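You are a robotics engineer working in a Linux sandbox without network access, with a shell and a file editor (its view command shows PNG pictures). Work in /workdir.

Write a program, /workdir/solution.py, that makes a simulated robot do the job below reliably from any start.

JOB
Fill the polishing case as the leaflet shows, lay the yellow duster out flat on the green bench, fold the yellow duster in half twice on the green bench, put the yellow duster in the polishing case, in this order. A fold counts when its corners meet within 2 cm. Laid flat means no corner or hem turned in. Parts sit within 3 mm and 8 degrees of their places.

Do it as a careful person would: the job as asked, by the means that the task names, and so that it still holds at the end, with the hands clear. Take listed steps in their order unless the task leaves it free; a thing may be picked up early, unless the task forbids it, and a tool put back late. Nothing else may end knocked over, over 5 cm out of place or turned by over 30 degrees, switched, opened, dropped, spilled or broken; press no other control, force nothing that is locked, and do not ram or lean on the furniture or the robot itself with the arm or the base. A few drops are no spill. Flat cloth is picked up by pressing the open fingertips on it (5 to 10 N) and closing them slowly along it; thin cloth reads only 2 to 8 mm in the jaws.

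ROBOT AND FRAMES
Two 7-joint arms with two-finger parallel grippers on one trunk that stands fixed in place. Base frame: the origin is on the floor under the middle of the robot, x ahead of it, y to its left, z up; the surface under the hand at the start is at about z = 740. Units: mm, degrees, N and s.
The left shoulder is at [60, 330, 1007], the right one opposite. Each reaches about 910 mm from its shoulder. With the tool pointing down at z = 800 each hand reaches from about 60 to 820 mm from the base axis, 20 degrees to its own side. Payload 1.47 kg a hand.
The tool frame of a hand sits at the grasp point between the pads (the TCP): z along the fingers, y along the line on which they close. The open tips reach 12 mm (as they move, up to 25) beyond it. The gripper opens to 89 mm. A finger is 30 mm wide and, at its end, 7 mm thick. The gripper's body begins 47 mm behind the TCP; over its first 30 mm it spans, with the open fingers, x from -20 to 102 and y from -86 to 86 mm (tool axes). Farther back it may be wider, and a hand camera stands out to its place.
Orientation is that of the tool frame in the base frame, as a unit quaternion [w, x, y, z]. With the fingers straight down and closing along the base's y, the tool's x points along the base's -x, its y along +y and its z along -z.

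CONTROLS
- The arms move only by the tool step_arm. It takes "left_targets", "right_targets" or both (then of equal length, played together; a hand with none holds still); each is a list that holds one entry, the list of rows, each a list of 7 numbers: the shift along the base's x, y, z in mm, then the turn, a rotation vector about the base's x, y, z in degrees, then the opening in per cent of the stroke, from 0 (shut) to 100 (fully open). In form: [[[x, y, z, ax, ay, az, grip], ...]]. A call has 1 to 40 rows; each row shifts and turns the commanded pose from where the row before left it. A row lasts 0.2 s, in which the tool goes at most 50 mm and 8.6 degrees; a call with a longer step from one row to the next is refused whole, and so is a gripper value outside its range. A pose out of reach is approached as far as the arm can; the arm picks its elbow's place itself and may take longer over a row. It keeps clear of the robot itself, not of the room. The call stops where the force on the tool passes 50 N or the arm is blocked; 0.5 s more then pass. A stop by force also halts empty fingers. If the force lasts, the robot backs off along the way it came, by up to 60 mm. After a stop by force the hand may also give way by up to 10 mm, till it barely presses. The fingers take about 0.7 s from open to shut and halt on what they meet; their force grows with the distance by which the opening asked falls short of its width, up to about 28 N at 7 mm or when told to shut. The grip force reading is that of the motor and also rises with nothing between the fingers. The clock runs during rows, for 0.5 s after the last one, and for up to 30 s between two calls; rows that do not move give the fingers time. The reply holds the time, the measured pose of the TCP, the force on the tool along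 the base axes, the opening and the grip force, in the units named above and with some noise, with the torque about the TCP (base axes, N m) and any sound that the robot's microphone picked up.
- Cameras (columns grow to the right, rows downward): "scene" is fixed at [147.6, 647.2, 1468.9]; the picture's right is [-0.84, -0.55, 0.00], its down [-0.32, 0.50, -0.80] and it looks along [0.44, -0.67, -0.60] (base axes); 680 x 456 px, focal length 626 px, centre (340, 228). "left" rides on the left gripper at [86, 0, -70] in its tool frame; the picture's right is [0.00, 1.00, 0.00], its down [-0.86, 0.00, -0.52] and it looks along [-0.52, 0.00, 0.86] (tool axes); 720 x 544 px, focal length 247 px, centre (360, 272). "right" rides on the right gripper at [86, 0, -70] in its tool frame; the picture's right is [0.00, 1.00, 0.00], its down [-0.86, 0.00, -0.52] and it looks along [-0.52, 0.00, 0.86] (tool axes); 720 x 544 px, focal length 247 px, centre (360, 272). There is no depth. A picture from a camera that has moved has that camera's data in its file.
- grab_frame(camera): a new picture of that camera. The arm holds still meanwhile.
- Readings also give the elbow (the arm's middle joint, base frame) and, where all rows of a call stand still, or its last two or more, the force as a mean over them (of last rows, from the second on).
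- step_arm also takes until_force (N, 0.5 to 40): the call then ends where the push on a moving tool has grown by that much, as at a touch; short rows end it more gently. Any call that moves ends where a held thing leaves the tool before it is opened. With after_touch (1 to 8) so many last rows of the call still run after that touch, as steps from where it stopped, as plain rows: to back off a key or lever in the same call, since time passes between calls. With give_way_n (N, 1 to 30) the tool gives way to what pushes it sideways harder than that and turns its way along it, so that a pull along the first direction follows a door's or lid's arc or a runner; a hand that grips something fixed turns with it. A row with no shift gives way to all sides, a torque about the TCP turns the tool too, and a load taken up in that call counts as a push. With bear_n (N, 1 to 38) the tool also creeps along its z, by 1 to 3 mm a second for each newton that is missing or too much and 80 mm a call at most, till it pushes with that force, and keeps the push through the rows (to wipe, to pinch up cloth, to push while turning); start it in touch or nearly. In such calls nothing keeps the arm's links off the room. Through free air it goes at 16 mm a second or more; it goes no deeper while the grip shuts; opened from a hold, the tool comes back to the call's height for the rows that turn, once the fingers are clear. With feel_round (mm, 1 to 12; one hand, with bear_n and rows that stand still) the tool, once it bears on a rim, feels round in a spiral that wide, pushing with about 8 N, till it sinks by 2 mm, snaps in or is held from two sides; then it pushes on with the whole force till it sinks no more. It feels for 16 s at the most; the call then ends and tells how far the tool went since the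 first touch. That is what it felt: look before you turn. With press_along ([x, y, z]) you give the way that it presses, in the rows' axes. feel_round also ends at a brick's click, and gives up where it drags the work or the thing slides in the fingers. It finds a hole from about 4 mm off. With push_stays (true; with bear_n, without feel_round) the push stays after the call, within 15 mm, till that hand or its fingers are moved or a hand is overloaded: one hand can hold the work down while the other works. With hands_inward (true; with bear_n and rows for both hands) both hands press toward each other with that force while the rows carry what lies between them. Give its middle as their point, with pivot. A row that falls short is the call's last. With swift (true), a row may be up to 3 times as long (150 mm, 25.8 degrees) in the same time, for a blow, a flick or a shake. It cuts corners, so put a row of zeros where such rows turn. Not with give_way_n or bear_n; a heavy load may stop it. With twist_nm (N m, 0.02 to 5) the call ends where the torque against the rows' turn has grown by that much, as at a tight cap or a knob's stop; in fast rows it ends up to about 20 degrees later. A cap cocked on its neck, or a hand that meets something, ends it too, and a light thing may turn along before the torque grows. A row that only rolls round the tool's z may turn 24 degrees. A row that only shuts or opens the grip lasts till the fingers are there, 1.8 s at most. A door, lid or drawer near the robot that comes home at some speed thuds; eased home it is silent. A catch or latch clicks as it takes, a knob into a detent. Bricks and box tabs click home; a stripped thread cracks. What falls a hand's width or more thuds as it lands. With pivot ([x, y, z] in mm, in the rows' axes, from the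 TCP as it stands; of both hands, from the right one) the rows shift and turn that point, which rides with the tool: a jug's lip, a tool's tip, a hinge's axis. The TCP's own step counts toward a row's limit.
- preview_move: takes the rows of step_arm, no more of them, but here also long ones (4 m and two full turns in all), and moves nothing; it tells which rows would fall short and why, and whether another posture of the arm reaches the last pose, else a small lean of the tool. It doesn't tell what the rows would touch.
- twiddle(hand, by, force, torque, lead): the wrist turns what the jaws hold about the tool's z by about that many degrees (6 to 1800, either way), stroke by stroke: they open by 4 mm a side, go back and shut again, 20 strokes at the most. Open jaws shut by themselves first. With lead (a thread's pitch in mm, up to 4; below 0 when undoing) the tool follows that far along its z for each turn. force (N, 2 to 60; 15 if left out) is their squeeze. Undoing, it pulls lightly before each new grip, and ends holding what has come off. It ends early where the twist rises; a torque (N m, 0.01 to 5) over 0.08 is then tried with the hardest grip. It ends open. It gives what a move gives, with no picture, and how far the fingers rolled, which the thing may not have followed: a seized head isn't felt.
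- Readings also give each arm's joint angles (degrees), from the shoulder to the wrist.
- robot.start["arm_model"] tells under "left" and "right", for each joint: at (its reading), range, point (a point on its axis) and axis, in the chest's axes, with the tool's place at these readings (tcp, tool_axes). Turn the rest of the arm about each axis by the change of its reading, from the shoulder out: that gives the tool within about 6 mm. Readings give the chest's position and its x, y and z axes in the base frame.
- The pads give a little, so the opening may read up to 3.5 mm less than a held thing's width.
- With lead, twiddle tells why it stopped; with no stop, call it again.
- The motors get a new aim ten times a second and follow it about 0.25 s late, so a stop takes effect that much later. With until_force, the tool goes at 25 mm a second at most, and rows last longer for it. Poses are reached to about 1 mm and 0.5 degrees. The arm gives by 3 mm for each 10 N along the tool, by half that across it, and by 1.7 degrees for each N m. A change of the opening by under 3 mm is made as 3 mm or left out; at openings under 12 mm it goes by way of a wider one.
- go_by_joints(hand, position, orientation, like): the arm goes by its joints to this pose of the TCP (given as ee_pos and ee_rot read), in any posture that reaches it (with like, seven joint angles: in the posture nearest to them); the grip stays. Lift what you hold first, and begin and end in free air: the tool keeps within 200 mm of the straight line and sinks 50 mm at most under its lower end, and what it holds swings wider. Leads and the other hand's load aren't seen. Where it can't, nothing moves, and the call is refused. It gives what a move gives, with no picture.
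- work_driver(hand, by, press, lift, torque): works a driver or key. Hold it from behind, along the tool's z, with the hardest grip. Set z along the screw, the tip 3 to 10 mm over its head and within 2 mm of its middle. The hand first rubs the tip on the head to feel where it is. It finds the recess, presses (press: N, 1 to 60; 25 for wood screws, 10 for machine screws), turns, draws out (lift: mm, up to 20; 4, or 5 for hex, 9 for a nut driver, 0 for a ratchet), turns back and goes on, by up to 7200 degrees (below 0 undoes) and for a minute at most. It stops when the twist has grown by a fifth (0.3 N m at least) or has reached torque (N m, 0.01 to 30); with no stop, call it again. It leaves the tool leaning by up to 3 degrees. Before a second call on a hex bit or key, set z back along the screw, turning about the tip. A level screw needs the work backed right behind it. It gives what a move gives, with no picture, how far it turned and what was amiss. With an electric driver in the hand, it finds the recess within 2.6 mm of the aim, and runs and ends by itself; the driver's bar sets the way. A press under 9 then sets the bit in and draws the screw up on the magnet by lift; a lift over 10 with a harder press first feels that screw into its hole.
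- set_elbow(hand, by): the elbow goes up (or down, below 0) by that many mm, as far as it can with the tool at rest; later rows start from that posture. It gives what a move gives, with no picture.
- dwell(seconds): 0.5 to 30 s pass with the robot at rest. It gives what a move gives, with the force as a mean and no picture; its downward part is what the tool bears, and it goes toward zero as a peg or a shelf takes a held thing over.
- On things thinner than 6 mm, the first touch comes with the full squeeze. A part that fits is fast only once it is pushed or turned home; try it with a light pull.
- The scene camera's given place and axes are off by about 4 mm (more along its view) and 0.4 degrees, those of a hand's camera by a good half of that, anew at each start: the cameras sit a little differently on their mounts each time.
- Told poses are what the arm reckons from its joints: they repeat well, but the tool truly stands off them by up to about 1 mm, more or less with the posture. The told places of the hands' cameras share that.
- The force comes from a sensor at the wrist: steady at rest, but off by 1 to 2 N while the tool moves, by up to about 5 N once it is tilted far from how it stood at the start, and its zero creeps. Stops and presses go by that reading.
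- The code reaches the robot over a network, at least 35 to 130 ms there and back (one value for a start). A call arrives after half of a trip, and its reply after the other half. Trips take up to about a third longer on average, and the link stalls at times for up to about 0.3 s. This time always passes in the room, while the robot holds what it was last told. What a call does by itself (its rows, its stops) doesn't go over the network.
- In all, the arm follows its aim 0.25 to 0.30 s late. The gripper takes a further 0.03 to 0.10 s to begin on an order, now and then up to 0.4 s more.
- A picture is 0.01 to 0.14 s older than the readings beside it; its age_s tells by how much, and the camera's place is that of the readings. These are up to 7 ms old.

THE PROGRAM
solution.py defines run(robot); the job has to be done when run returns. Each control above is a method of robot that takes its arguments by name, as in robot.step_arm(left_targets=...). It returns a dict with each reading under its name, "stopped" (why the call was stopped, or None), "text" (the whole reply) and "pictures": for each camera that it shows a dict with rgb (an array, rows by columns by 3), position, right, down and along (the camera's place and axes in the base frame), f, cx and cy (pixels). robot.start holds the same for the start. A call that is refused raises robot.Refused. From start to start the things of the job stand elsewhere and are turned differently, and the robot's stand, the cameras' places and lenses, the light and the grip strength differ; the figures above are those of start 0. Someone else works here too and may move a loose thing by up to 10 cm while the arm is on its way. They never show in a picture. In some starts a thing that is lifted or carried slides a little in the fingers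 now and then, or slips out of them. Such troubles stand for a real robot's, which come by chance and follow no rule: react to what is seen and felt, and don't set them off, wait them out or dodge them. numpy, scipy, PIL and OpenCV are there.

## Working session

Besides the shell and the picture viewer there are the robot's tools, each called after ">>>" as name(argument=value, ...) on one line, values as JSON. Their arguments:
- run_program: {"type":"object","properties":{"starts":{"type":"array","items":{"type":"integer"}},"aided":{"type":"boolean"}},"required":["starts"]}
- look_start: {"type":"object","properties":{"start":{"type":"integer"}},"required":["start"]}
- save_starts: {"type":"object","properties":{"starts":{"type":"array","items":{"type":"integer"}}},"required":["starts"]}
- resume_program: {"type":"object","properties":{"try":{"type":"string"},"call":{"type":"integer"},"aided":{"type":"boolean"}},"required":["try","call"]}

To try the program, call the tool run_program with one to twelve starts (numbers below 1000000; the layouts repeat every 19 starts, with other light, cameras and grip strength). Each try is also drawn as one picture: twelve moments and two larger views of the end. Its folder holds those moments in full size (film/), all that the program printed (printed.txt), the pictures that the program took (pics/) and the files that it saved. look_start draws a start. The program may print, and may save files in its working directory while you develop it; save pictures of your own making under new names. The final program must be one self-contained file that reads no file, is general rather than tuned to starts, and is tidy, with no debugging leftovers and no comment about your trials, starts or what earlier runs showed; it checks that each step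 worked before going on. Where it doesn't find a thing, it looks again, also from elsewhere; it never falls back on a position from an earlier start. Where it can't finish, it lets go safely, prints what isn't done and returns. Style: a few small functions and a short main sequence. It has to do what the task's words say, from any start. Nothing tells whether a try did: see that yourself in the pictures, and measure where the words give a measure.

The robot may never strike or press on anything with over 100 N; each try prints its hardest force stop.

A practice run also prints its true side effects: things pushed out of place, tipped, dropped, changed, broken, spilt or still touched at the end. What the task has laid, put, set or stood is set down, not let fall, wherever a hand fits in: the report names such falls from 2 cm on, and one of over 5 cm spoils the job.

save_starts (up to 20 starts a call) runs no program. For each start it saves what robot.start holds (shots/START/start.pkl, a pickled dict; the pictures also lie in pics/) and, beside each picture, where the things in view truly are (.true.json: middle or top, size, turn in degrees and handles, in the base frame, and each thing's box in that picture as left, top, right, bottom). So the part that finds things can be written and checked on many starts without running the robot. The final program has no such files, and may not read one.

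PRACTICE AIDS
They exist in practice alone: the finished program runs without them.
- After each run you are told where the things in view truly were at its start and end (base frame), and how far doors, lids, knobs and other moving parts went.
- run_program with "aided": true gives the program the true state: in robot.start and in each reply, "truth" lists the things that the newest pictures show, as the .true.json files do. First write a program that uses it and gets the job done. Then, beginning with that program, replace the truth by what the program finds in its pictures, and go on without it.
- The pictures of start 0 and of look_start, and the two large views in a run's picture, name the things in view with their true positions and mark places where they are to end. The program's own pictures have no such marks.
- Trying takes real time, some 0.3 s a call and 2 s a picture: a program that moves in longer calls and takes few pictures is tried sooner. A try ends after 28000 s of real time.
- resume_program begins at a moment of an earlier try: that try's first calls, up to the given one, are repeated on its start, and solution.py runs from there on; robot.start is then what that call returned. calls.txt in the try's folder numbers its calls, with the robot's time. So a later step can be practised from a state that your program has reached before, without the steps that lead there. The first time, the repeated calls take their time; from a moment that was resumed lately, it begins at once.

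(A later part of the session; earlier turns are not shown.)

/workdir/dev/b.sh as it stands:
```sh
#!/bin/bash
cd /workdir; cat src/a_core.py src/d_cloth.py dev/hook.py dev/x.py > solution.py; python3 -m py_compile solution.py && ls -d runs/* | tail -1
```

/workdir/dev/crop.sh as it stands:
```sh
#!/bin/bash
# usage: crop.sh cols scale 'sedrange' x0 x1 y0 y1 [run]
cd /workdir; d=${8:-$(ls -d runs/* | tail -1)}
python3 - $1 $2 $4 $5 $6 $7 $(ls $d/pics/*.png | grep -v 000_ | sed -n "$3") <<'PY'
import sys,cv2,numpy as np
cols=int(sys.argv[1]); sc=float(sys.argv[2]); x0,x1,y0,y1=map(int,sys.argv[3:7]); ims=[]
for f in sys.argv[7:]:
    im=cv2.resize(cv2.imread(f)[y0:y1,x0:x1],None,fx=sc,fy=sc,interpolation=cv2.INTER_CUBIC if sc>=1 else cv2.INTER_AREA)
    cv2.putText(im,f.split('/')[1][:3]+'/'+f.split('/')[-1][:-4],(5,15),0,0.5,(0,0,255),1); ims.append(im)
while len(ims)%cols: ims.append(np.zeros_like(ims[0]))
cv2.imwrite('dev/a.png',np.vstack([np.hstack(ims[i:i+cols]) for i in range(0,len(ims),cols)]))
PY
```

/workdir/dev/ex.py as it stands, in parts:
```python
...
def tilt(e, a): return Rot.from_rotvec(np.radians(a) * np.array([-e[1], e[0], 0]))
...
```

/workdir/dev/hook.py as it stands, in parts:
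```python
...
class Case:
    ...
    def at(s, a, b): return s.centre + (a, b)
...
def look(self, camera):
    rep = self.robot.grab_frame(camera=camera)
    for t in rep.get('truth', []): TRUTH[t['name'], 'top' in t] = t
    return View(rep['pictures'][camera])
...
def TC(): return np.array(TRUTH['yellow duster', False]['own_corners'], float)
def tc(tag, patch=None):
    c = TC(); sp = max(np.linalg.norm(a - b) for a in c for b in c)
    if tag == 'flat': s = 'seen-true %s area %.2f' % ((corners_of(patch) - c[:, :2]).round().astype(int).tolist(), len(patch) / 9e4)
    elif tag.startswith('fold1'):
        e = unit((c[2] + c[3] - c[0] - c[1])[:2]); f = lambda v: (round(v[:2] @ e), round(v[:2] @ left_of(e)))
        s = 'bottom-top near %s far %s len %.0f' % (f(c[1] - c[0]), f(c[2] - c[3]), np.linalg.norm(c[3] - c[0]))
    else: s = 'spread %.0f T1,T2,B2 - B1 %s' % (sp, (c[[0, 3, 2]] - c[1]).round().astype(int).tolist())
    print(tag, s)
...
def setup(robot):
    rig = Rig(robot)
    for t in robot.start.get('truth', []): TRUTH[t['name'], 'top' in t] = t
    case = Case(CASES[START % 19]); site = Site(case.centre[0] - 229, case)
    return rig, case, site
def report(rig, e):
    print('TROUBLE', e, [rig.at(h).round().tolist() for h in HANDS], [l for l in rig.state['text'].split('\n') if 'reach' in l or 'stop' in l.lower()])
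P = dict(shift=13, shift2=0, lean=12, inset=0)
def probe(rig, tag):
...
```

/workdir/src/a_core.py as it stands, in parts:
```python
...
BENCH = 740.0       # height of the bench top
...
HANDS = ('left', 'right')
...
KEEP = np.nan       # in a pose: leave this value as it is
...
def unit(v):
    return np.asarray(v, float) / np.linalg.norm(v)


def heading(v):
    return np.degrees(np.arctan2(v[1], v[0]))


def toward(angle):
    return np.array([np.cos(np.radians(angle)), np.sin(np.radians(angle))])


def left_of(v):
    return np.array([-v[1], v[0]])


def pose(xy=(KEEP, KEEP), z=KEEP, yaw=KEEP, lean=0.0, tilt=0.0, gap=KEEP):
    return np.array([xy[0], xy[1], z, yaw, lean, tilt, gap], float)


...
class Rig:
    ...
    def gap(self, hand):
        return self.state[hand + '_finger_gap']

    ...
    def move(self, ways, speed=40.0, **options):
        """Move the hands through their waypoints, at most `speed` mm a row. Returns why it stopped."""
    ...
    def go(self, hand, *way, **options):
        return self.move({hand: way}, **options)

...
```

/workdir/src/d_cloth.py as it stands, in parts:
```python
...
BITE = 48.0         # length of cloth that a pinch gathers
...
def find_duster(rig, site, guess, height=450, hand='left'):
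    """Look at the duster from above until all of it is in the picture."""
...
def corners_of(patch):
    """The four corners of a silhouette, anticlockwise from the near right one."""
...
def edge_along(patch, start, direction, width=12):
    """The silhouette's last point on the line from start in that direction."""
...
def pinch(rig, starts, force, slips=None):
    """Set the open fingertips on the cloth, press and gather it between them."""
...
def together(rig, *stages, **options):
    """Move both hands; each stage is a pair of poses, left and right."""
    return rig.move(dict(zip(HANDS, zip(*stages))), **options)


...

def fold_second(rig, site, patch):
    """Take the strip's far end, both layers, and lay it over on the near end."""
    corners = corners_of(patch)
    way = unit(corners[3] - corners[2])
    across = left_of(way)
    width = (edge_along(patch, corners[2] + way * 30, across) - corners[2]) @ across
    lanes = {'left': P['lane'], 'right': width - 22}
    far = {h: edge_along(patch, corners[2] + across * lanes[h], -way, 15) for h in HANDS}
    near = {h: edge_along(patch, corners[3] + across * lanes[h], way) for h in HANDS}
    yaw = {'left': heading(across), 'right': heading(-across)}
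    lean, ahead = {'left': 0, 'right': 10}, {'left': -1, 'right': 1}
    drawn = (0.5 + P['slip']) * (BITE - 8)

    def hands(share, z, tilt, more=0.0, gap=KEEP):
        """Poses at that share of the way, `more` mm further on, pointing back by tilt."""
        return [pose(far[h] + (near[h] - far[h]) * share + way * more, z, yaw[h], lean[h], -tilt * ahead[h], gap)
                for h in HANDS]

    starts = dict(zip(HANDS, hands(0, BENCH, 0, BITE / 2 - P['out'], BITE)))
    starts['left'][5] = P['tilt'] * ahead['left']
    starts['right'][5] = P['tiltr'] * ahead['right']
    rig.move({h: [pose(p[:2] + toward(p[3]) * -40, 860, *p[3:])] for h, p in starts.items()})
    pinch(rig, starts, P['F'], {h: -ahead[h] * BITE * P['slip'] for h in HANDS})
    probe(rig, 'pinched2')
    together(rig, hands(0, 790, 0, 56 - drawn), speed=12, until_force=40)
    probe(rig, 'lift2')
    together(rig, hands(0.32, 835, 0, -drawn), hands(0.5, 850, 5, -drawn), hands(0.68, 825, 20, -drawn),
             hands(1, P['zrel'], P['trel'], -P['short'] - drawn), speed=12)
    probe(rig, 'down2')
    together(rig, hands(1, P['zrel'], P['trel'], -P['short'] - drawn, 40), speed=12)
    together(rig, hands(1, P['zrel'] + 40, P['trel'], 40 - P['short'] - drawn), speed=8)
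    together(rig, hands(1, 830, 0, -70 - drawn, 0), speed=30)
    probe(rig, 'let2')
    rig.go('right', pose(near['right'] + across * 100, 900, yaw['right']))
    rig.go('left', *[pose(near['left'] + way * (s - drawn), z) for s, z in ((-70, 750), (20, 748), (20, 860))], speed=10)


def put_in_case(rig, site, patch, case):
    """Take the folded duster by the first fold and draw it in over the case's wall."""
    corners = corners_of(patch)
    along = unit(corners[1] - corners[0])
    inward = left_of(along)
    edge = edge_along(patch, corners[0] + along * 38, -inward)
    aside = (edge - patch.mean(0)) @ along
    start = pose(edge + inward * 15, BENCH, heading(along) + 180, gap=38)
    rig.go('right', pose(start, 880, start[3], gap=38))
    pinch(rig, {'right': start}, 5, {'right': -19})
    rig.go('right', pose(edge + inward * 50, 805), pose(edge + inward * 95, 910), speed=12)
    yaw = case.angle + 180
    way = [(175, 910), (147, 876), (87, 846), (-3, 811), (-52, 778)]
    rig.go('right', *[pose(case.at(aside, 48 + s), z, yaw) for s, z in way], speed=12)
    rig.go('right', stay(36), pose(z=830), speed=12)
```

>>> resume_program(try="055_start0", call=42, aided=true)

```text
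start 0: the program ran to its end; ended at 131 s after 23 calls; force stops 0; side effects: none; picture: runs/065_start0/film.png
truly, at the start (base frame, mm): white compound bar middle [391.0, -273.0, 783.0], turned 133.0 degrees; red compound bar middle [359.0, -195.0, 783.0], turned 77.0 degrees; blue compound bar middle [365.0, -415.0, 783.0], turned 171.0 degrees; hard buffing wheel middle [329.0, -339.0, 758.0], turned -69.0 degrees; yellow duster middle [709.0, 323.0, 753.0], its own corners [[586.0, 264.0, 741.0], [803.0, 238.0, 741.0], [821.0, 393.0, 741.0], [621.0, 420.0, 741.0]], 40% lying open; green bench top [695.0, -192.0, 740.0], turned -90.0 degrees; polishing case top [534.0, -217.0, 758.0], turned -90.0 degrees; polishing case middle [534.0, -265.0, 779.0], turned -90.0 degrees; polishing board middle [492.0, -265.0, 746.0], turned -90.0 degrees
truly, at the end (base frame, mm): white compound bar middle [391.0, -273.0, 783.0], turned 133.0 degrees; red compound bar middle [359.0, -195.0, 783.0], turned 77.0 degrees; blue compound bar middle [365.0, -415.0, 783.0], turned 171.0 degrees; hard buffing wheel middle [329.0, -339.0, 758.0], turned -69.0 degrees; yellow duster middle [549.0, 22.0, 751.0], its own corners [[443.0, 77.0, 741.0], [459.0, 65.0, 741.0], [514.0, 105.0, 742.0], [528.0, 106.0, 741.0]], 30% lying open; green bench top [695.0, -192.0, 740.0], turned -90.0 degrees; polishing case top [534.0, -217.0, 758.0], turned -90.0 degrees; polishing board middle [492.0, -265.0, 746.0], turned -90.0 degrees; polishing case middle [534.0, -265.0, 779.0], turned -90.0 degrees; polishing leaflet middle [838.0, -199.0, 873.0], turned -104.0 degrees
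fold1 bottom-top near (5, -14) far (7, -7) len 301
hang spread 37 T1,T2,B2 - B1 [[-12, 5, -6], [9, 29, 12], [5, 18, 4]]
down spread 94 T1,T2,B2 - B1 [[-18, 9, 0], [67, 48, 0], [53, 48, 1]]
fold2 spread 90 T1,T2,B2 - B1 [[-16, 12, 0], [69, 41, 0], [55, 40, 1]]
```

```bash
cd /workdir; dev/crop.sh 4 1.1 '3,$p' 180 540 60 380
```

```text
(no output)
```

View /workdir/dev/a.png

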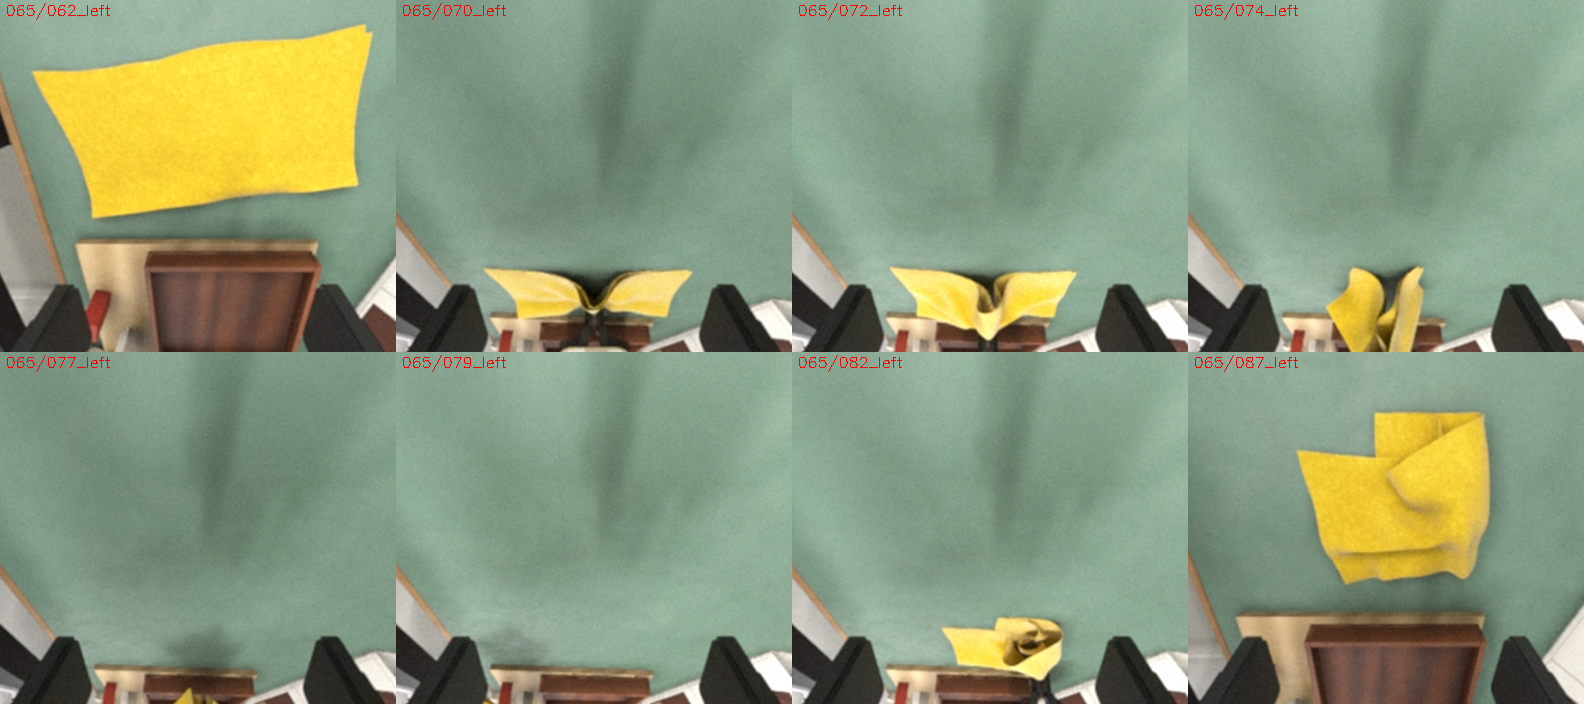

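```bash
cd /workdir; python3 - <<'EOF'
p='src/d_cloth.py'; s=open(p).read()
a=s.index('def fold_second'); b=s.index('def put_in_case')
open('dev/fold2_edge.py','w').write(s[a:b])
s=s[:a]+'''def fold_second(rig, site, patch):
    corners = corners_of(patch)
    way = unit(corners[3] - corners[2])
    across = left_of(way)
    middle = corners.mean(0) + way * P['shift2']
    hem, crease = edge_along(patch, middle, -across), edge_along(patch, middle, across)
    spots = hem + across * P['lane'], crease - across * P['laner']
    yaws, leans = (heading(across), heading(-across)), (P['leanl'], P['leanr'])

    def hands(s, z, gap=KEEP):
        return [pose(p + way * s, z, yaw, lean, gap=gap) for p, yaw, lean in zip(spots, yaws, leans)]

    left, right = hands(0, BENCH, BITE)
    left[6] = P['G']
    together(rig, [pose(p[:2] - toward(p[3]) * 40, 830, *p[3:]) for p in (left, right)])
    pinch(rig, {'right': right}, 7)
    if P['lift']:
        rig.go('right', pose(z=BENCH + P['lift'], lean=KEEP), speed=10)
    probe(rig, 'arch')
    pinch(rig, {'left': left}, P['F'])
    probe(rig, 'pinched2')
    together(rig, hands(0, 800), speed=12)
    probe(rig, 'lift2')
    together(rig, hands(0, 905), hands(P['way2'][0][0] + P['end2'], 905), speed=15)
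    probe(rig, 'hang2')
    together(rig, *[hands(s + P['end2'], z) for s, z in P['way2']], speed=15)
    probe(rig, 'down2')
    together(rig, hands(P['end2'], P['way2'][-1][1], 50), speed=15)
    together(rig, hands(P['end2'] - 10, 830), speed=30)
    rig.go('right', pose(spots[1] + across * 100, 900, yaws[1]))


'''+s[b:]
open(p,'w').write(s)
p='dev/hook.py'; s=open(p).read(); s=s[:s.index("P = dict(")]
s+='''P = dict(shift=0, way=[(-210, 905), (-140, 862), (-60, 800), (0, 758)], speed=15)
P.update(shift2=0, lane=24, laner=18, leanl=4, leanr=6, G=56, F=7, lift=0, end2=-70, way2=[(190, 905), (130, 862), (55, 800), (0, 760)])
def probe(rig, tag):
    if tag in ('pinched1', 'down1'): return
    rig.look('left'); c = TC(); g = '%.1f %.1f' % (rig.gap('left'), rig.gap('right'))
    if tag == 'hang1': print(tag, g, 'B-T z near %.0f far %.0f' % (c[1, 2] - c[0, 2], c[2, 2] - c[3, 2]))
    elif tag in ('hang2',): tc(tag + ' ' + g)
'''
open(p,'w').write(s)
EOF
cat > dev/x.py <<'EOF'
def run(robot):
    rig, case, site = setup(robot)
    try:
        rig.look('left'); c = TC()
        patch = find_duster(rig, site, c[:, :2].mean(0) - (0, 75), 300); tc('fold1'); P['c0'] = TC()
        fold_second(rig, site, patch)
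        patch = find_duster(rig, site, site.strip, 280); tc('fold2')
    except Trouble as e: report(rig, e)
EOF
dev/b.sh
```

```text
runs/065_start0
```

>>> resume_program(try="055_start0", call=42, aided=true)

```text
start 0: the program ran to its end; ended at 102 s after 7 calls; force stops 0; side effects: lk duster is still touched; picture: runs/066_start0/film.png
truly, at the start (base frame, mm): white compound bar middle [391.0, -273.0, 783.0], turned 133.0 degrees; red compound bar middle [359.0, -195.0, 783.0], turned 77.0 degrees; blue compound bar middle [365.0, -415.0, 783.0], turned 171.0 degrees; hard buffing wheel middle [329.0, -339.0, 758.0], turned -69.0 degrees; yellow duster middle [709.0, 323.0, 753.0], its own corners [[586.0, 264.0, 741.0], [803.0, 238.0, 741.0], [821.0, 393.0, 741.0], [621.0, 420.0, 741.0]], 40% lying open; green bench top [695.0, -192.0, 740.0], turned -90.0 degrees; polishing case top [534.0, -217.0, 758.0], turned -90.0 degrees; polishing case middle [534.0, -265.0, 779.0], turned -90.0 degrees; polishing board middle [492.0, -265.0, 746.0], turned -90.0 degrees
truly, at the end (base frame, mm): white compound bar middle [391.0, -273.0, 783.0], turned 133.0 degrees; red compound bar middle [359.0, -195.0, 783.0], turned 77.0 degrees; blue compound bar middle [365.0, -415.0, 783.0], turned 171.0 degrees; hard buffing wheel middle [329.0, -339.0, 758.0], turned -69.0 degrees; yellow duster middle [506.0, 14.0, 743.0], its own corners [[341.0, 40.0, 741.0], [349.0, 39.0, 741.0], [643.0, 97.0, 741.0], [630.0, 103.0, 741.0]], 48% lying open; polishing case top [534.0, -217.0, 758.0], turned -90.0 degrees; polishing board middle [492.0, -265.0, 746.0], turned -90.0 degrees; polishing case middle [534.0, -265.0, 779.0],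 turned -90.0 degrees; polishing leaflet middle [838.0, -199.0, 873.0], turned -104.0 degrees
fold1 bottom-top near (5, -14) far (7, -7) len 301
TROUBLE the pinch caught no cloth [[492.0, 117.0, 830.0, 277.0, 4.0, -0.0, 56.0], [511.0, -36.0, 743.0, 97.0, 6.0, 0.0, 0.0]] []
```

```bash
cd /workdir; dev/crop.sh 3 1.0 '4,$p' 110 610 60 400
```

```text
Traceback (most recent call last):
  File "<stdin>", line 7, in <module>
ValueError: need at least one array to concatenate
```

View /workdir/dev/a.png

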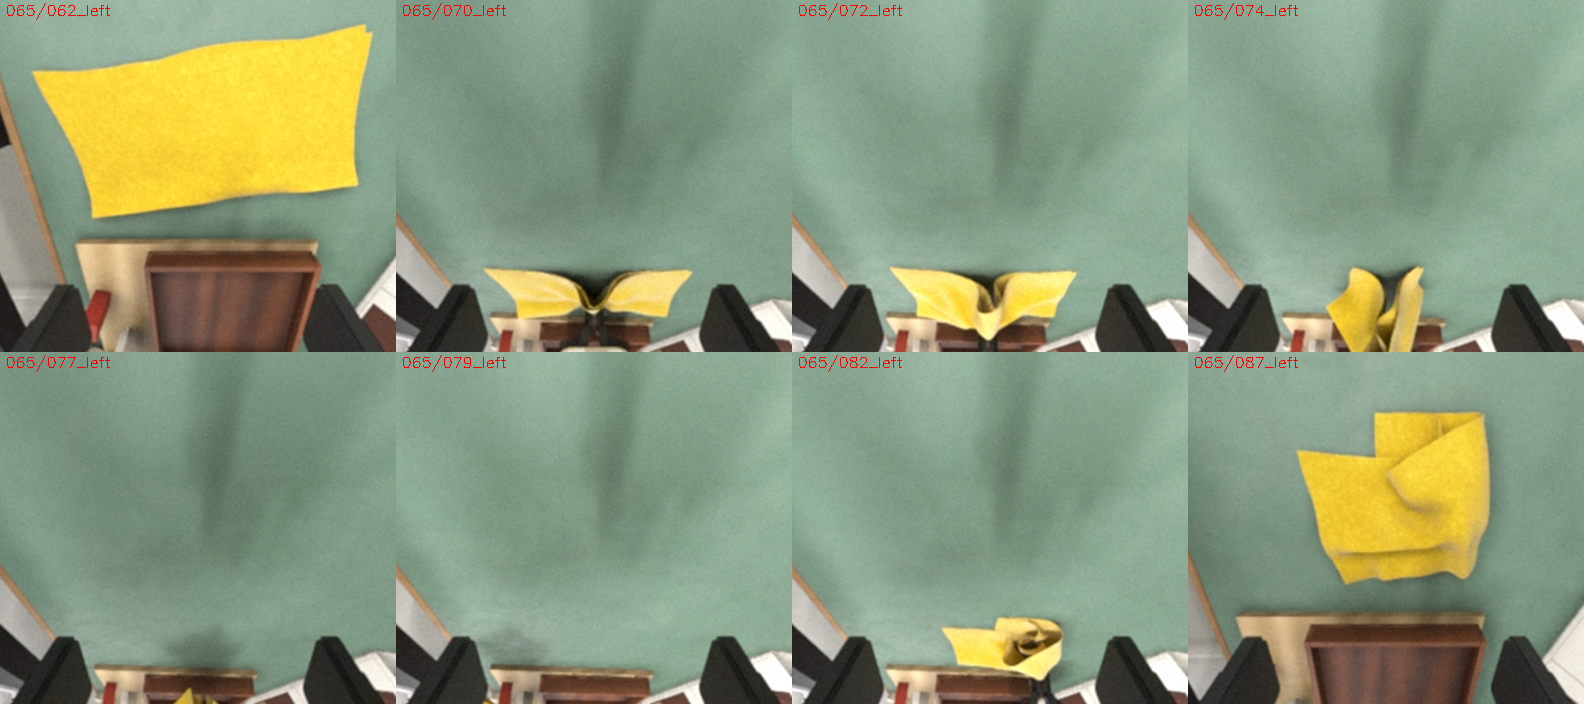

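```bash
cd /workdir; python3 - <<'EOF'
p='src/d_cloth.py'; s=open(p).read()
s=s.replace("    left[6] = P['G']\n","    left[6], right[4] = P['G'], 0\n").replace("""    if P['lift']:
        rig.go('right', pose(z=BENCH + P['lift'], lean=KEEP), speed=10)
""","""    rig.go('right', pose(z=BENCH + P['lift'], lean=leans[1]), speed=10)
""")
open(p,'w').write(s)
EOF
echo "P.update(lane=26, laner=20, leanl=0, leanr=10, lift=14)" >> dev/hook.py; dev/b.sh
```

```text
runs/066_start0
```

>>> resume_program(try="055_start0", call=42, aided=true)

```text
start 0: the program ran to its end; ended at 128 s after 24 calls; force stops 0; side effects: none; picture: runs/067_start0/film.png
truly, at the start (base frame, mm): white compound bar middle [391.0, -273.0, 783.0], turned 133.0 degrees; red compound bar middle [359.0, -195.0, 783.0], turned 77.0 degrees; blue compound bar middle [365.0, -415.0, 783.0], turned 171.0 degrees; hard buffing wheel middle [329.0, -339.0, 758.0], turned -69.0 degrees; yellow duster middle [709.0, 323.0, 753.0], its own corners [[586.0, 264.0, 741.0], [803.0, 238.0, 741.0], [821.0, 393.0, 741.0], [621.0, 420.0, 741.0]], 40% lying open; green bench top [695.0, -192.0, 740.0], turned -90.0 degrees; polishing case top [534.0, -217.0, 758.0], turned -90.0 degrees; polishing case middle [534.0, -265.0, 779.0], turned -90.0 degrees; polishing board middle [492.0, -265.0, 746.0], turned -90.0 degrees
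truly, at the end (base frame, mm): white compound bar middle [391.0, -273.0, 783.0], turned 133.0 degrees; red compound bar middle [359.0, -195.0, 783.0], turned 77.0 degrees; blue compound bar middle [365.0, -415.0, 783.0], turned 171.0 degrees; hard buffing wheel middle [329.0, -339.0, 758.0], turned -69.0 degrees; yellow duster middle [534.0, 29.0, 751.0], its own corners [[464.0, 121.0, 741.0], [469.0, 102.0, 741.0], [472.0, 95.0, 741.0], [543.0, 93.0, 741.0]], 27% lying open; green bench top [695.0, -192.0, 740.0], turned -90.0 degrees; polishing case top [534.0, -217.0, 758.0], turned -90.0 degrees; polishing board middle [492.0, -265.0, 746.0], turned -90.0 degrees; polishing case middle [534.0, -265.0, 779.0], turned -90.0 degrees; polishing leaflet middle [838.0, -199.0, 873.0], turned -104.0 degrees
fold1 bottom-top near (5, -14) far (7, -7) len 301
hang2 3.6 2.4 spread 40 T1,T2,B2 - B1 [[-18, 15, 2], [12, 17, 28], [14, 2, -4]]
fold2 spread 84 T1,T2,B2 - B1 [[-5, 19, 0], [74, -9, 0], [3, -7, 0]]
```

```bash
cd /workdir; rm dev/a.png; dev/crop.sh 3 1.0 '4,$p' 110 610 60 400
```

```text
(no output)
```

View /workdir/dev/a.png

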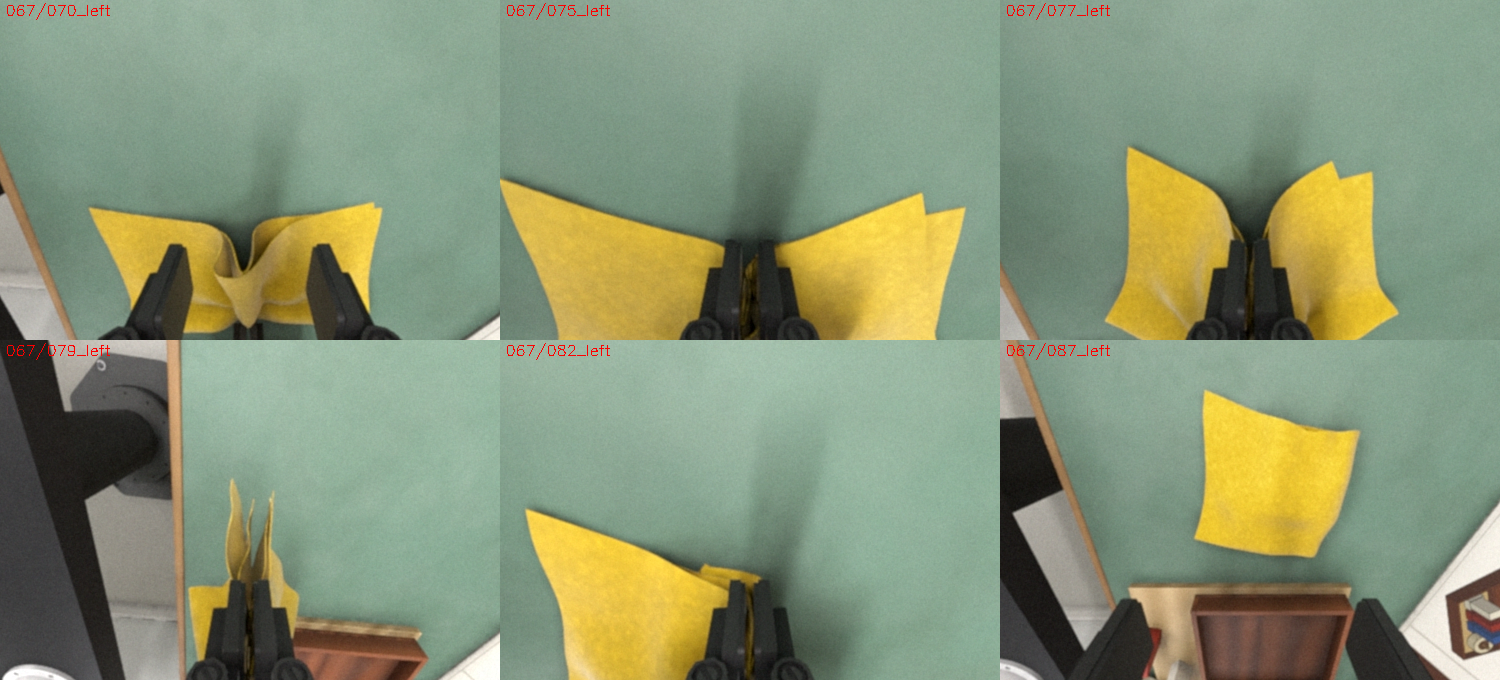

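```bash
cd /workdir; python3 - <<'EOF'
p='src/d_cloth.py'; s=open(p).read()
a=s.index("    left[6], right[4] = P['G'], 0\n"); b=s.index("    probe(rig, 'pinched2')")
s=s[:a]+'''    left[6], left[2] = P['G'], BENCH + P['hover']
    together(rig, [pose(p[:2] - toward(p[3]) * 40, 830, *p[3:]) for p in (left, right)])
    rig.go('left', left)
    pinch(rig, {'right': right}, 7)
    probe(rig, 'arch')
    rig.go('left', *[pose(z=BENCH + P['zc'], lean=KEEP, gap=g) for g in (P['G'], 42, 34, 26, 18, 0, 0, 0)])
'''+s[b:]
open(p,'w').write(s)
EOF
echo "P.update(lane=24, laner=19, leanl=5, leanr=0, G=50, hover=7, zc=6)" >> dev/hook.py; dev/b.sh
```

```text
runs/067_start0
```

>>> resume_program(try="055_start0", call=42, aided=true)

```text
start 0: the program ran to its end; ended at 139 s after 22 calls; force stops 0; side effects: none; picture: runs/068_start0/film.png
truly, at the start (base frame, mm): white compound bar middle [391.0, -273.0, 783.0], turned 133.0 degrees; red compound bar middle [359.0, -195.0, 783.0], turned 77.0 degrees; blue compound bar middle [365.0, -415.0, 783.0], turned 171.0 degrees; hard buffing wheel middle [329.0, -339.0, 758.0], turned -69.0 degrees; yellow duster middle [709.0, 323.0, 753.0], its own corners [[586.0, 264.0, 741.0], [803.0, 238.0, 741.0], [821.0, 393.0, 741.0], [621.0, 420.0, 741.0]], 40% lying open; green bench top [695.0, -192.0, 740.0], turned -90.0 degrees; polishing case top [534.0, -217.0, 758.0], turned -90.0 degrees; polishing case middle [534.0, -265.0, 779.0], turned -90.0 degrees; polishing board middle [492.0, -265.0, 746.0], turned -90.0 degrees
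truly, at the end (base frame, mm): white compound bar middle [391.0, -273.0, 783.0], turned 133.0 degrees; red compound bar middle [359.0, -195.0, 783.0], turned 77.0 degrees; blue compound bar middle [365.0, -415.0, 783.0], turned 171.0 degrees; hard buffing wheel middle [329.0, -339.0, 758.0], turned -69.0 degrees; yellow duster middle [533.0, 26.0, 746.0], its own corners [[454.0, 116.0, 741.0], [438.0, 83.0, 741.0], [456.0, 64.0, 741.0], [481.0, 82.0, 741.0]], 30% lying open; green bench top [695.0, -192.0, 740.0], turned -90.0 degrees; polishing case top [534.0, -217.0, 758.0], turned -90.0 degrees; polishing board middle [492.0, -265.0, 746.0], turned -90.0 degrees; polishing case middle [534.0, -265.0, 779.0], turned -90.0 degrees; polishing leaflet middle [838.0, -199.0, 873.0], turned -104.0 degrees
fold1 bottom-top near (5, -14) far (7, -7) len 301
hang2 2.8 2.0 spread 50 T1,T2,B2 - B1 [[-9, 29, 24], [17, 5, 25], [16, -8, 2]]
fold2 spread 52 T1,T2,B2 - B1 [[16, 33, 0], [43, -1, 0], [18, -19, 0]]
```

```bash
cd /workdir; rm dev/a.png; dev/crop.sh 3 1.0 '4,$p' 110 610 60 400
```

```text
(no output)
```

View /workdir/dev/a.png

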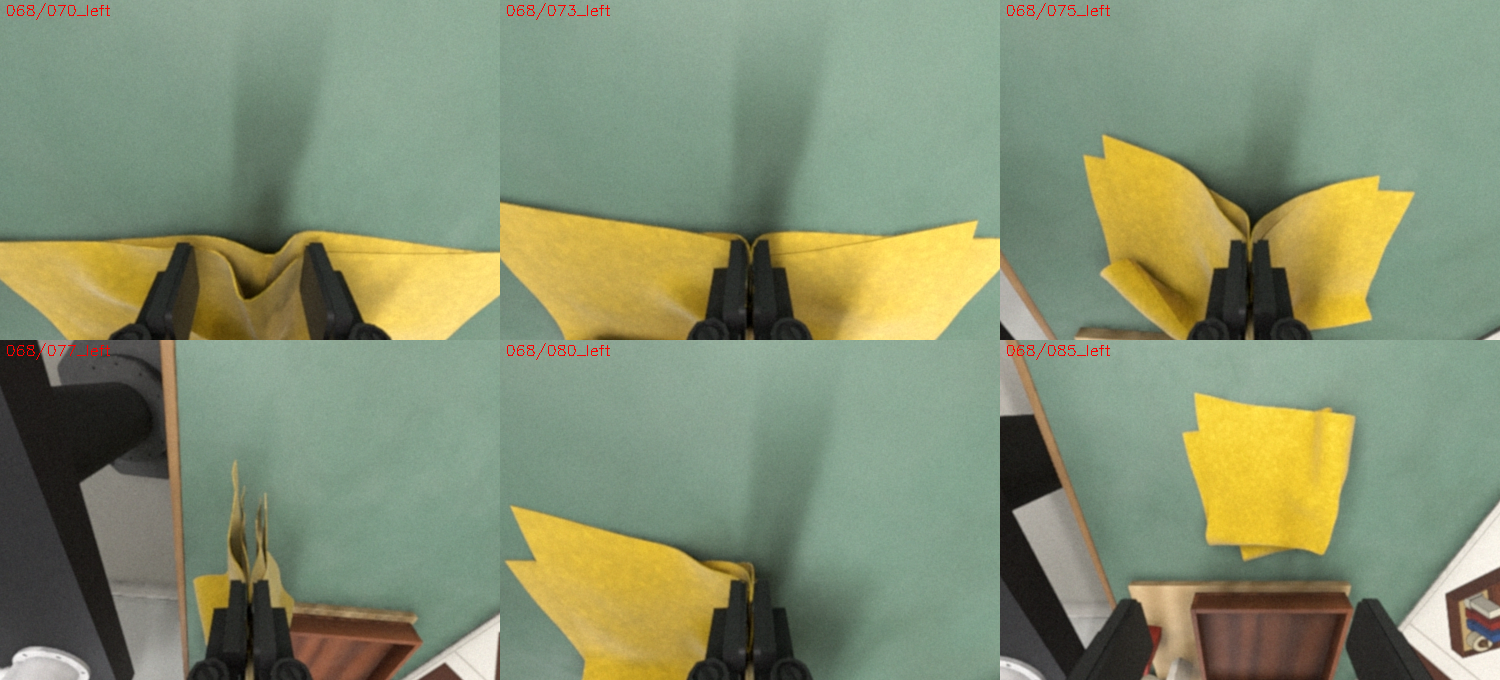

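```bash
cd /workdir; cat > dev/x.py <<'EOF'
def run(robot):
    rig, case, site = setup(robot); rig.look('left'); c = TC()
    patch = find_duster(rig, site, c[:, :2].mean(0) - (0, 75), 300); tc('fold1'); c = TC()
    corners = corners_of(patch)
    way = unit(corners[3] - corners[2]); across = left_of(way)
    width = (edge_along(patch, corners[2] + way * 30, across) - corners[2]) @ across
    far = edge_along(patch, corners[2] + across * (width - 17), -way, 15)
    hem = corners[2] + across * 20
    G = 52
    start = pose(far + way * (G / 2 - 4), BENCH, heading(-across), 0, 2.2, G)
    together(rig, [pose(hem - across * 60 + way * 20, 800, heading(across), 15, gap=80), pose(start, 800, *start[3:])])
    pinch(rig, {'right': start}, 8, {'right': G / 2})
    def rep(tag): rig.look('left'); print(tag, rig.gap('right'), (TC() - c)[2:].round().tolist())
    rep('pinched'); p = rig.at('right')
    rig.go('right', pose(p, 760), until_force=40); rep('20 up')
    rig.go('right', pose(p, 760, lean=15)); rep('lean')
    rig.go('right', pose(p[:2] + way * 10, 790, lean=15)); rep('50 up')
    rig.go('right', pose(p[:2] + way * 30, 815, lean=15)); rep('75 up')
EOF
dev/b.sh
```

```text
runs/068_start0
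```

>>> resume_program(try="048_start5", call=39, aided=true)

```text
start 5: the program ran to its end; ended at 107 s after 16 calls; force stops 0; side effects: lk duster is still touched; picture: runs/069_start5/film.png
truly, at the start (base frame, mm): white compound bar middle [340.0, -250.0, 783.0], turned -78.0 degrees; red compound bar middle [324.0, -108.0, 783.0], turned -90.0 degrees; blue compound bar middle [334.0, -201.0, 783.0], turned -146.0 degrees; hard buffing wheel middle [298.0, -312.0, 762.0], turned 99.0 degrees; yellow duster middle [607.0, 356.0, 753.0], its own corners [[511.0, 260.0, 741.0], [724.0, 306.0, 741.0], [690.0, 459.0, 741.0], [493.0, 420.0, 741.0]], 40% lying open; green bench top [645.0, -92.0, 740.0], turned -90.0 degrees; polishing case top [484.0, -117.0, 758.0], turned -90.0 degrees; polishing case middle [484.0, -165.0, 779.0], turned -90.0 degrees; polishing board middle [442.0, -165.0, 746.0], turned -90.0 degrees; polishing leaflet middle [756.0, -65.0, 873.0], turned -88.0 degrees
truly, at the end (base frame, mm): white compound bar middle [340.0, -250.0, 783.0], turned -78.0 degrees; red compound bar middle [324.0, -108.0, 783.0], turned -90.0 degrees; blue compound bar middle [334.0, -201.0, 783.0], turned -146.0 degrees; hard buffing wheel middle [298.0, -312.0, 762.0], turned 99.0 degrees; yellow duster middle [449.0, 137.0, 757.0], its own corners [[290.0, 193.0, 742.0], [300.0, 184.0, 741.0], [591.0, 184.0, 742.0], [582.0, 172.0, 761.0]], 45% lying open; green bench top [645.0, -92.0, 740.0], turned -90.0 degrees; polishing case top [484.0, -117.0, 758.0], turned -90.0 degrees; polishing leaflet middle [756.0, -65.0, 873.0], turned -88.0 degrees; polishing board middle [442.0, -165.0, 746.0], turned -90.0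 degrees; polishing case middle [484.0, -165.0, 779.0], turned -90.0 degrees; red tape gun middle [644.0, 679.0, 769.0], turned 10.0 degrees
fold1 bottom-top near (9, -11) far (10, -8) len 301
pinched 2.0 [[8.0, -18.0, 0.0], [11.0, -24.0, 1.0]]
20 up 2.0 [[8.0, -15.0, 0.0], [12.0, -24.0, 1.0]]
lean 2.0 [[8.0, -14.0, 0.0], [12.0, -24.0, 1.0]]
50 up 2.0 [[8.0, -15.0, 8.0], [11.0, -36.0, 13.0]]
75 up 2.0 [[0.0, -45.0, 1.0], [2.0, -65.0, 20.0]]
```

```bash
cd /workdir; rm dev/a.png; dev/crop.sh 3 1.7 '4,$p' 210 510 200 400
```

```text
(no output)
```

View /workdir/dev/a.png

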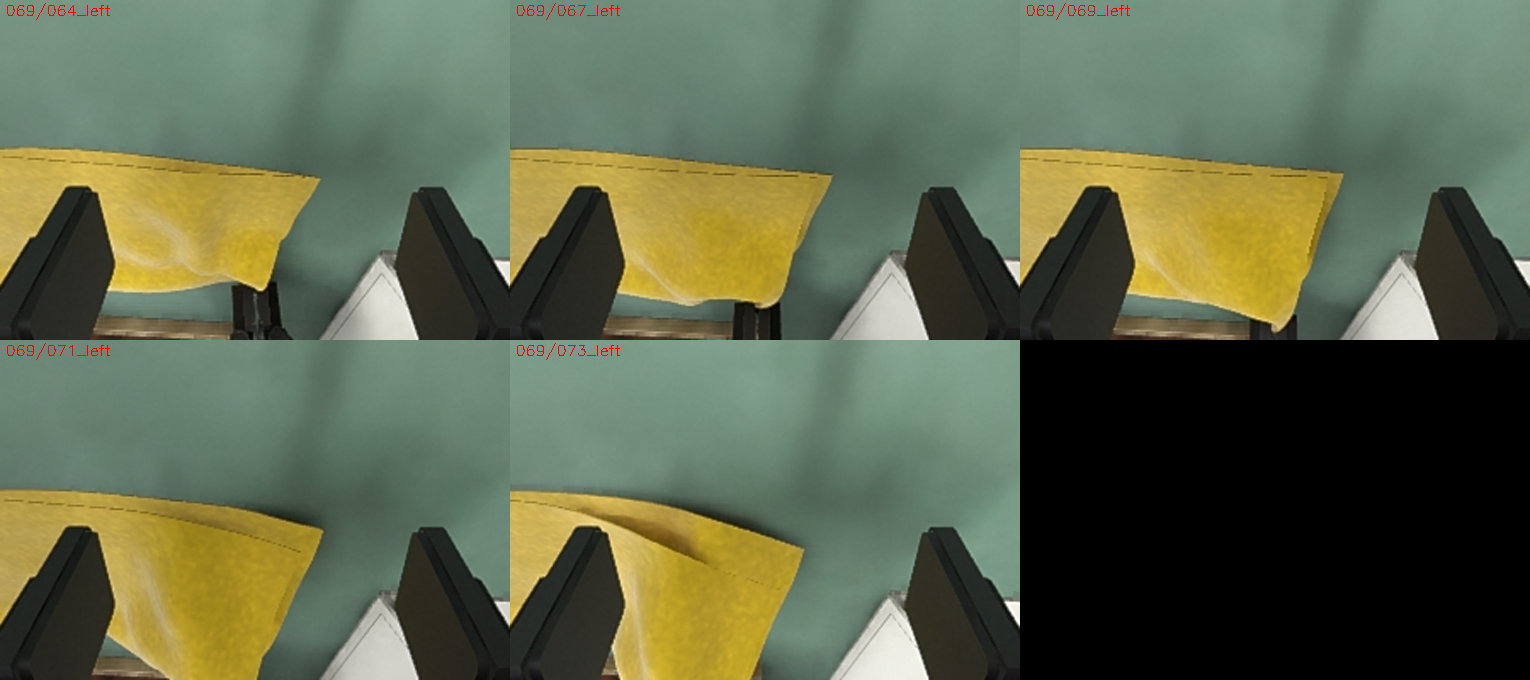

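```bash
cd /workdir; python3 - <<'EOF'
p='src/d_cloth.py'; s=open(p).read()
a=s.index('def fold_second'); b=s.index('def put_in_case')
open('dev/fold2_mid.py','w').write(s[a:b])
s=s[:a]+'''def fold_second(rig, site, patch):
    """Take the strip's far end, both layers, and lay it over on the near end."""
    corners = corners_of(patch)
    way = unit(corners[3] - corners[2])
    across = left_of(way)
    width = (edge_along(patch, corners[2] + way * 30, across) - corners[2]) @ across
    lanes = {'left': P['lane'], 'right': width - P['laner']}
    far = {h: edge_along(patch, corners[2] + across * lanes[h], -way, 15) for h in HANDS}
    near = {h: edge_along(patch, corners[3] + across * lanes[h], way) for h in HANDS}
    yaw = {'left': heading(across), 'right': heading(-across)}
    lean, ahead = {'left': 0, 'right': 10}, {'left': -1, 'right': 1}
    G = P['G']

    def hands(share, z, tilt, more=0.0, gap=KEEP, spread=P['spread']):
        """Poses at that share of the way, `more` mm further on, pointing back by tilt."""
        return [pose(far[h] + (near[h] - far[h]) * share + way * more, z, yaw[h], lean[h] + spread, -tilt * ahead[h], gap)
                for h in HANDS]

    starts = dict(zip(HANDS, hands(0, BENCH, 0, G / 2 - P['out'], G, 0)))
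    starts['left'][5] = P['tilt'] * ahead['left']
    starts['right'][5] = P['tiltr'] * ahead['right']
    rig.move({h: [pose(p[:2] + toward(p[3]) * -40, 860, *p[3:])] for h, p in starts.items()})
    pinch(rig, starts, P['F'], {h: -ahead[h] * G * P['slip'] for h in HANDS})
    probe(rig, 'pinched2')
    together(rig, hands(0, 790, 0, G + 8), speed=12)
    probe(rig, 'lift2')
    together(rig, hands(0.32, 830, 0), hands(0.5, 843, 5), hands(0.68, 820, 20),
             hands(1, P['zrel'], P['trel'], -P['short']), speed=12)
    probe(rig, 'down2')
    together(rig, hands(1, P['zrel'], P['trel'], -P['short'], 40), speed=12)
    together(rig, hands(1, P['zrel'] + 40, P['trel'], 40 - P['short']), speed=8)
    together(rig, hands(1, 830, 0, -70, 0), speed=30)
    probe(rig, 'let2')
    rig.go('right', pose(near['right'] + across * 100, 900, yaw['right']))
    rig.go('left', *[pose(near['left'] + way * s, z) for s, z in ((-70, 750), (20, 748), (20, 860))], speed=10)


'''+s[b:]
open(p,'w').write(s)
p='dev/hook.py'; s=open(p).read(); s=s[:s.index("P = dict(")]
s+='''P = dict(shift=0, way=[(-210, 905), (-140, 862), (-60, 800), (0, 758)], speed=15)
P.update(lane=25, laner=22, slip=-0.5, out=3, tilt=1.9, tiltr=0, F=11, zrel=768, trel=40, short=50, G=56, spread=5)
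def probe(rig, tag):
    if tag in ('pinched1', 'down1'): return
    rig.look('left'); c = TC(); g = '%.1f %.1f' % (rig.gap('left'), rig.gap('right'))
    if tag == 'hang1': print(tag, g, 'B-T z near %.0f far %.0f' % (c[1, 2] - c[0, 2], c[2, 2] - c[3, 2]))
    elif tag == 'lift2': print(tag, g, 'B2, T2 - tips', (c[2:] - rig.at('left')[:3]).round().astype(int).tolist(), 'near end moved', (c[0] - P['c0'][0]).round().tolist())
    elif tag == 'let2': tc(tag)
'''
open(p,'w').write(s)
EOF
cat > dev/x.py <<'EOF'
def run(robot):
    rig, case, site = setup(robot)
    try:
        rig.look('left'); c = TC()
        patch = find_duster(rig, site, c[:, :2].mean(0) - (0, 75), 300); tc('fold1'); P['c0'] = TC()
        fold_second(rig, site, patch)
        patch = find_duster(rig, site, site.strip - (75, 0), 250); tc('fold2')
    except Trouble as e: report(rig, e)
EOF
dev/b.sh
```

```text
runs/069_start5
```

>>> resume_program(try="048_start5", call=39, aided=true)

```text
start 5: the program ran to its end; ended at 128 s after 20 calls; force stops 0; side effects: none; picture: runs/070_start5/film.png
truly, at the start (base frame, mm): white compound bar middle [340.0, -250.0, 783.0], turned -78.0 degrees; red compound bar middle [324.0, -108.0, 783.0], turned -90.0 degrees; blue compound bar middle [334.0, -201.0, 783.0], turned -146.0 degrees; hard buffing wheel middle [298.0, -312.0, 762.0], turned 99.0 degrees; yellow duster middle [607.0, 356.0, 753.0], its own corners [[511.0, 260.0, 741.0], [724.0, 306.0, 741.0], [690.0, 459.0, 741.0], [493.0, 420.0, 741.0]], 40% lying open; green bench top [645.0, -92.0, 740.0], turned -90.0 degrees; polishing case top [484.0, -117.0, 758.0], turned -90.0 degrees; polishing case middle [484.0, -165.0, 779.0], turned -90.0 degrees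; polishing board middle [442.0, -165.0, 746.0], turned -90.0 degrees; polishing leaflet middle [756.0, -65.0, 873.0], turned -88.0 degrees
truly, at the end (base frame, mm): white compound bar middle [340.0, -250.0, 783.0], turned -78.0 degrees; red compound bar middle [324.0, -108.0, 783.0], turned -90.0 degrees; blue compound bar middle [334.0, -201.0, 783.0], turned -146.0 degrees; hard buffing wheel middle [298.0, -312.0, 762.0], turned 99.0 degrees; yellow duster middle [371.0, 134.0, 744.0], its own corners [[278.0, 193.0, 742.0], [288.0, 185.0, 741.0], [300.0, 193.0, 754.0], [297.0, 198.0, 748.0]], 27% lying open; green bench top [645.0, -92.0, 740.0], turned -90.0 degrees; polishing case top [484.0, -117.0, 758.0], turned -90.0 degrees; polishing board middle [442.0, -165.0, 746.0], turned -90.0 degrees; polishing case middle [484.0, -165.0, 779.0], turned -90.0 degrees; polishing leaflet middle [756.0, -65.0, 873.0], turned -88.0 degrees
fold1 bottom-top near (9, -11) far (10, -8) len 301
lift2 7.5 10.8 B2, T2 - tips [[-4, 16, -5], [3, 21, 15]] near end moved [-4.0, -3.0, 0.0]
let2 spread 42 T1,T2,B2 - B1 [[-10, 8, 1], [13, 13, 18], [24, 8, 25]]
fold2 spread 25 T1,T2,B2 - B1 [[-10, 8, 1], [9, 13, 7], [12, 8, 13]]
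```

>>> resume_program(try="056_start1", call=42, aided=true)

```text
start 1: the program ran to its end; ended at 126 s after 20 calls; force stops 0; side effects: none; picture: runs/071_start1/film.png
truly, at the start (base frame, mm): white compound bar middle [390.0, -189.0, 771.0], turned -172.0 degrees; red compound bar middle [431.0, -245.0, 783.0], turned -28.0 degrees; blue compound bar middle [379.0, -531.0, 771.0], turned -52.0 degrees; hard buffing wheel middle [423.0, -460.0, 762.0], turned -90.0 degrees; yellow duster middle [714.0, 233.0, 753.0], its own corners [[601.0, 157.0, 741.0], [819.0, 162.0, 741.0], [814.0, 319.0, 741.0], [613.0, 317.0, 741.0]], 40% lying open; green bench top [745.0, -292.0, 740.0], turned -90.0 degrees; polishing case top [584.0, -318.0, 758.0], turned -90.0 degrees; polishing case middle [584.0, -365.0, 779.0], turned -90.0 degrees; polishing board middle [542.0, -365.0, 746.0], turned -90.0 degrees
truly, at the end (base frame, mm): white compound bar middle [390.0, -189.0, 771.0], turned -172.0 degrees; red compound bar middle [431.0, -245.0, 783.0], turned -28.0 degrees; blue compound bar middle [379.0, -531.0, 771.0], turned -52.0 degrees; hard buffing wheel middle [423.0, -460.0, 762.0], turned -90.0 degrees; yellow duster middle [456.0, 18.0, 744.0], its own corners [[364.0, 76.0, 741.0], [372.0, 64.0, 741.0], [384.0, 79.0, 744.0], [379.0, 82.0, 744.0]], 28% lying open; green bench top [745.0, -292.0, 740.0], turned -90.0 degrees; polishing case top [584.0, -318.0, 758.0], turned -90.0 degrees; polishing board middle [542.0, -365.0, 746.0], turned -90.0 degrees; polishing case middle [584.0, -365.0, 779.0], turned -90.0 degrees
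fold1 bottom-top near (6, -13) far (5, -4) len 303
lift2 4.6 10.6 B2, T2 - tips [[-1, 23, -3], [-1, 27, 3]] near end moved [-2.0, -4.0, 0.0]
let2 spread 20 T1,T2,B2 - B1 [[-8, 12, 0], [7, 18, 3], [12, 15, 3]]
fold2 spread 20 T1,T2,B2 - B1 [[-8, 12, 0], [7, 18, 3], [12, 15, 3]]
```

>>> resume_program(try="055_start0", call=42, aided=true)

```text
start 0: the program ran to its end; ended at 122 s after 20 calls; force stops 0; side effects: none; picture: runs/072_start0/film.png
truly, at the start (base frame, mm): white compound bar middle [391.0, -273.0, 783.0], turned 133.0 degrees; red compound bar middle [359.0, -195.0, 783.0], turned 77.0 degrees; blue compound bar middle [365.0, -415.0, 783.0], turned 171.0 degrees; hard buffing wheel middle [329.0, -339.0, 758.0], turned -69.0 degrees; yellow duster middle [709.0, 323.0, 753.0], its own corners [[586.0, 264.0, 741.0], [803.0, 238.0, 741.0], [821.0, 393.0, 741.0], [621.0, 420.0, 741.0]], 40% lying open; green bench top [695.0, -192.0, 740.0], turned -90.0 degrees; polishing case top [534.0, -217.0, 758.0], turned -90.0 degrees; polishing case middle [534.0, -265.0, 779.0], turned -90.0 degrees; polishing board middle [492.0, -265.0, 746.0], turned -90.0 degrees
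truly, at the end (base frame, mm): white compound bar middle [391.0, -273.0, 783.0], turned 133.0 degrees; red compound bar middle [359.0, -195.0, 783.0], turned 77.0 degrees; blue compound bar middle [365.0, -415.0, 783.0], turned 171.0 degrees; hard buffing wheel middle [329.0, -339.0, 758.0], turned -69.0 degrees; yellow duster middle [423.0, 16.0, 744.0], its own corners [[335.0, 78.0, 741.0], [342.0, 66.0, 741.0], [349.0, 73.0, 749.0], [343.0, 78.0, 745.0]], 27% lying open; green bench top [695.0, -192.0, 740.0], turned -90.0 degrees; polishing case top [534.0, -217.0, 758.0], turned -90.0 degrees; polishing board middle [492.0, -265.0, 746.0], turned -90.0 degrees; polishing case middle [534.0, -265.0, 779.0], turned -90.0 degrees
fold1 bottom-top near (5, -14) far (7, -7) len 301
lift2 4.0 12.0 B2, T2 - tips [[-2, 16, -2], [-2, 22, 3]] near end moved [-3.0, -2.0, 0.0]
let2 spread 28 T1,T2,B2 - B1 [[-7, 12, 0], [5, 12, 17], [13, 8, 19]]
fold2 spread 17 T1,T2,B2 - B1 [[-7, 12, 0], [1, 12, 4], [7, 7, 8]]
```

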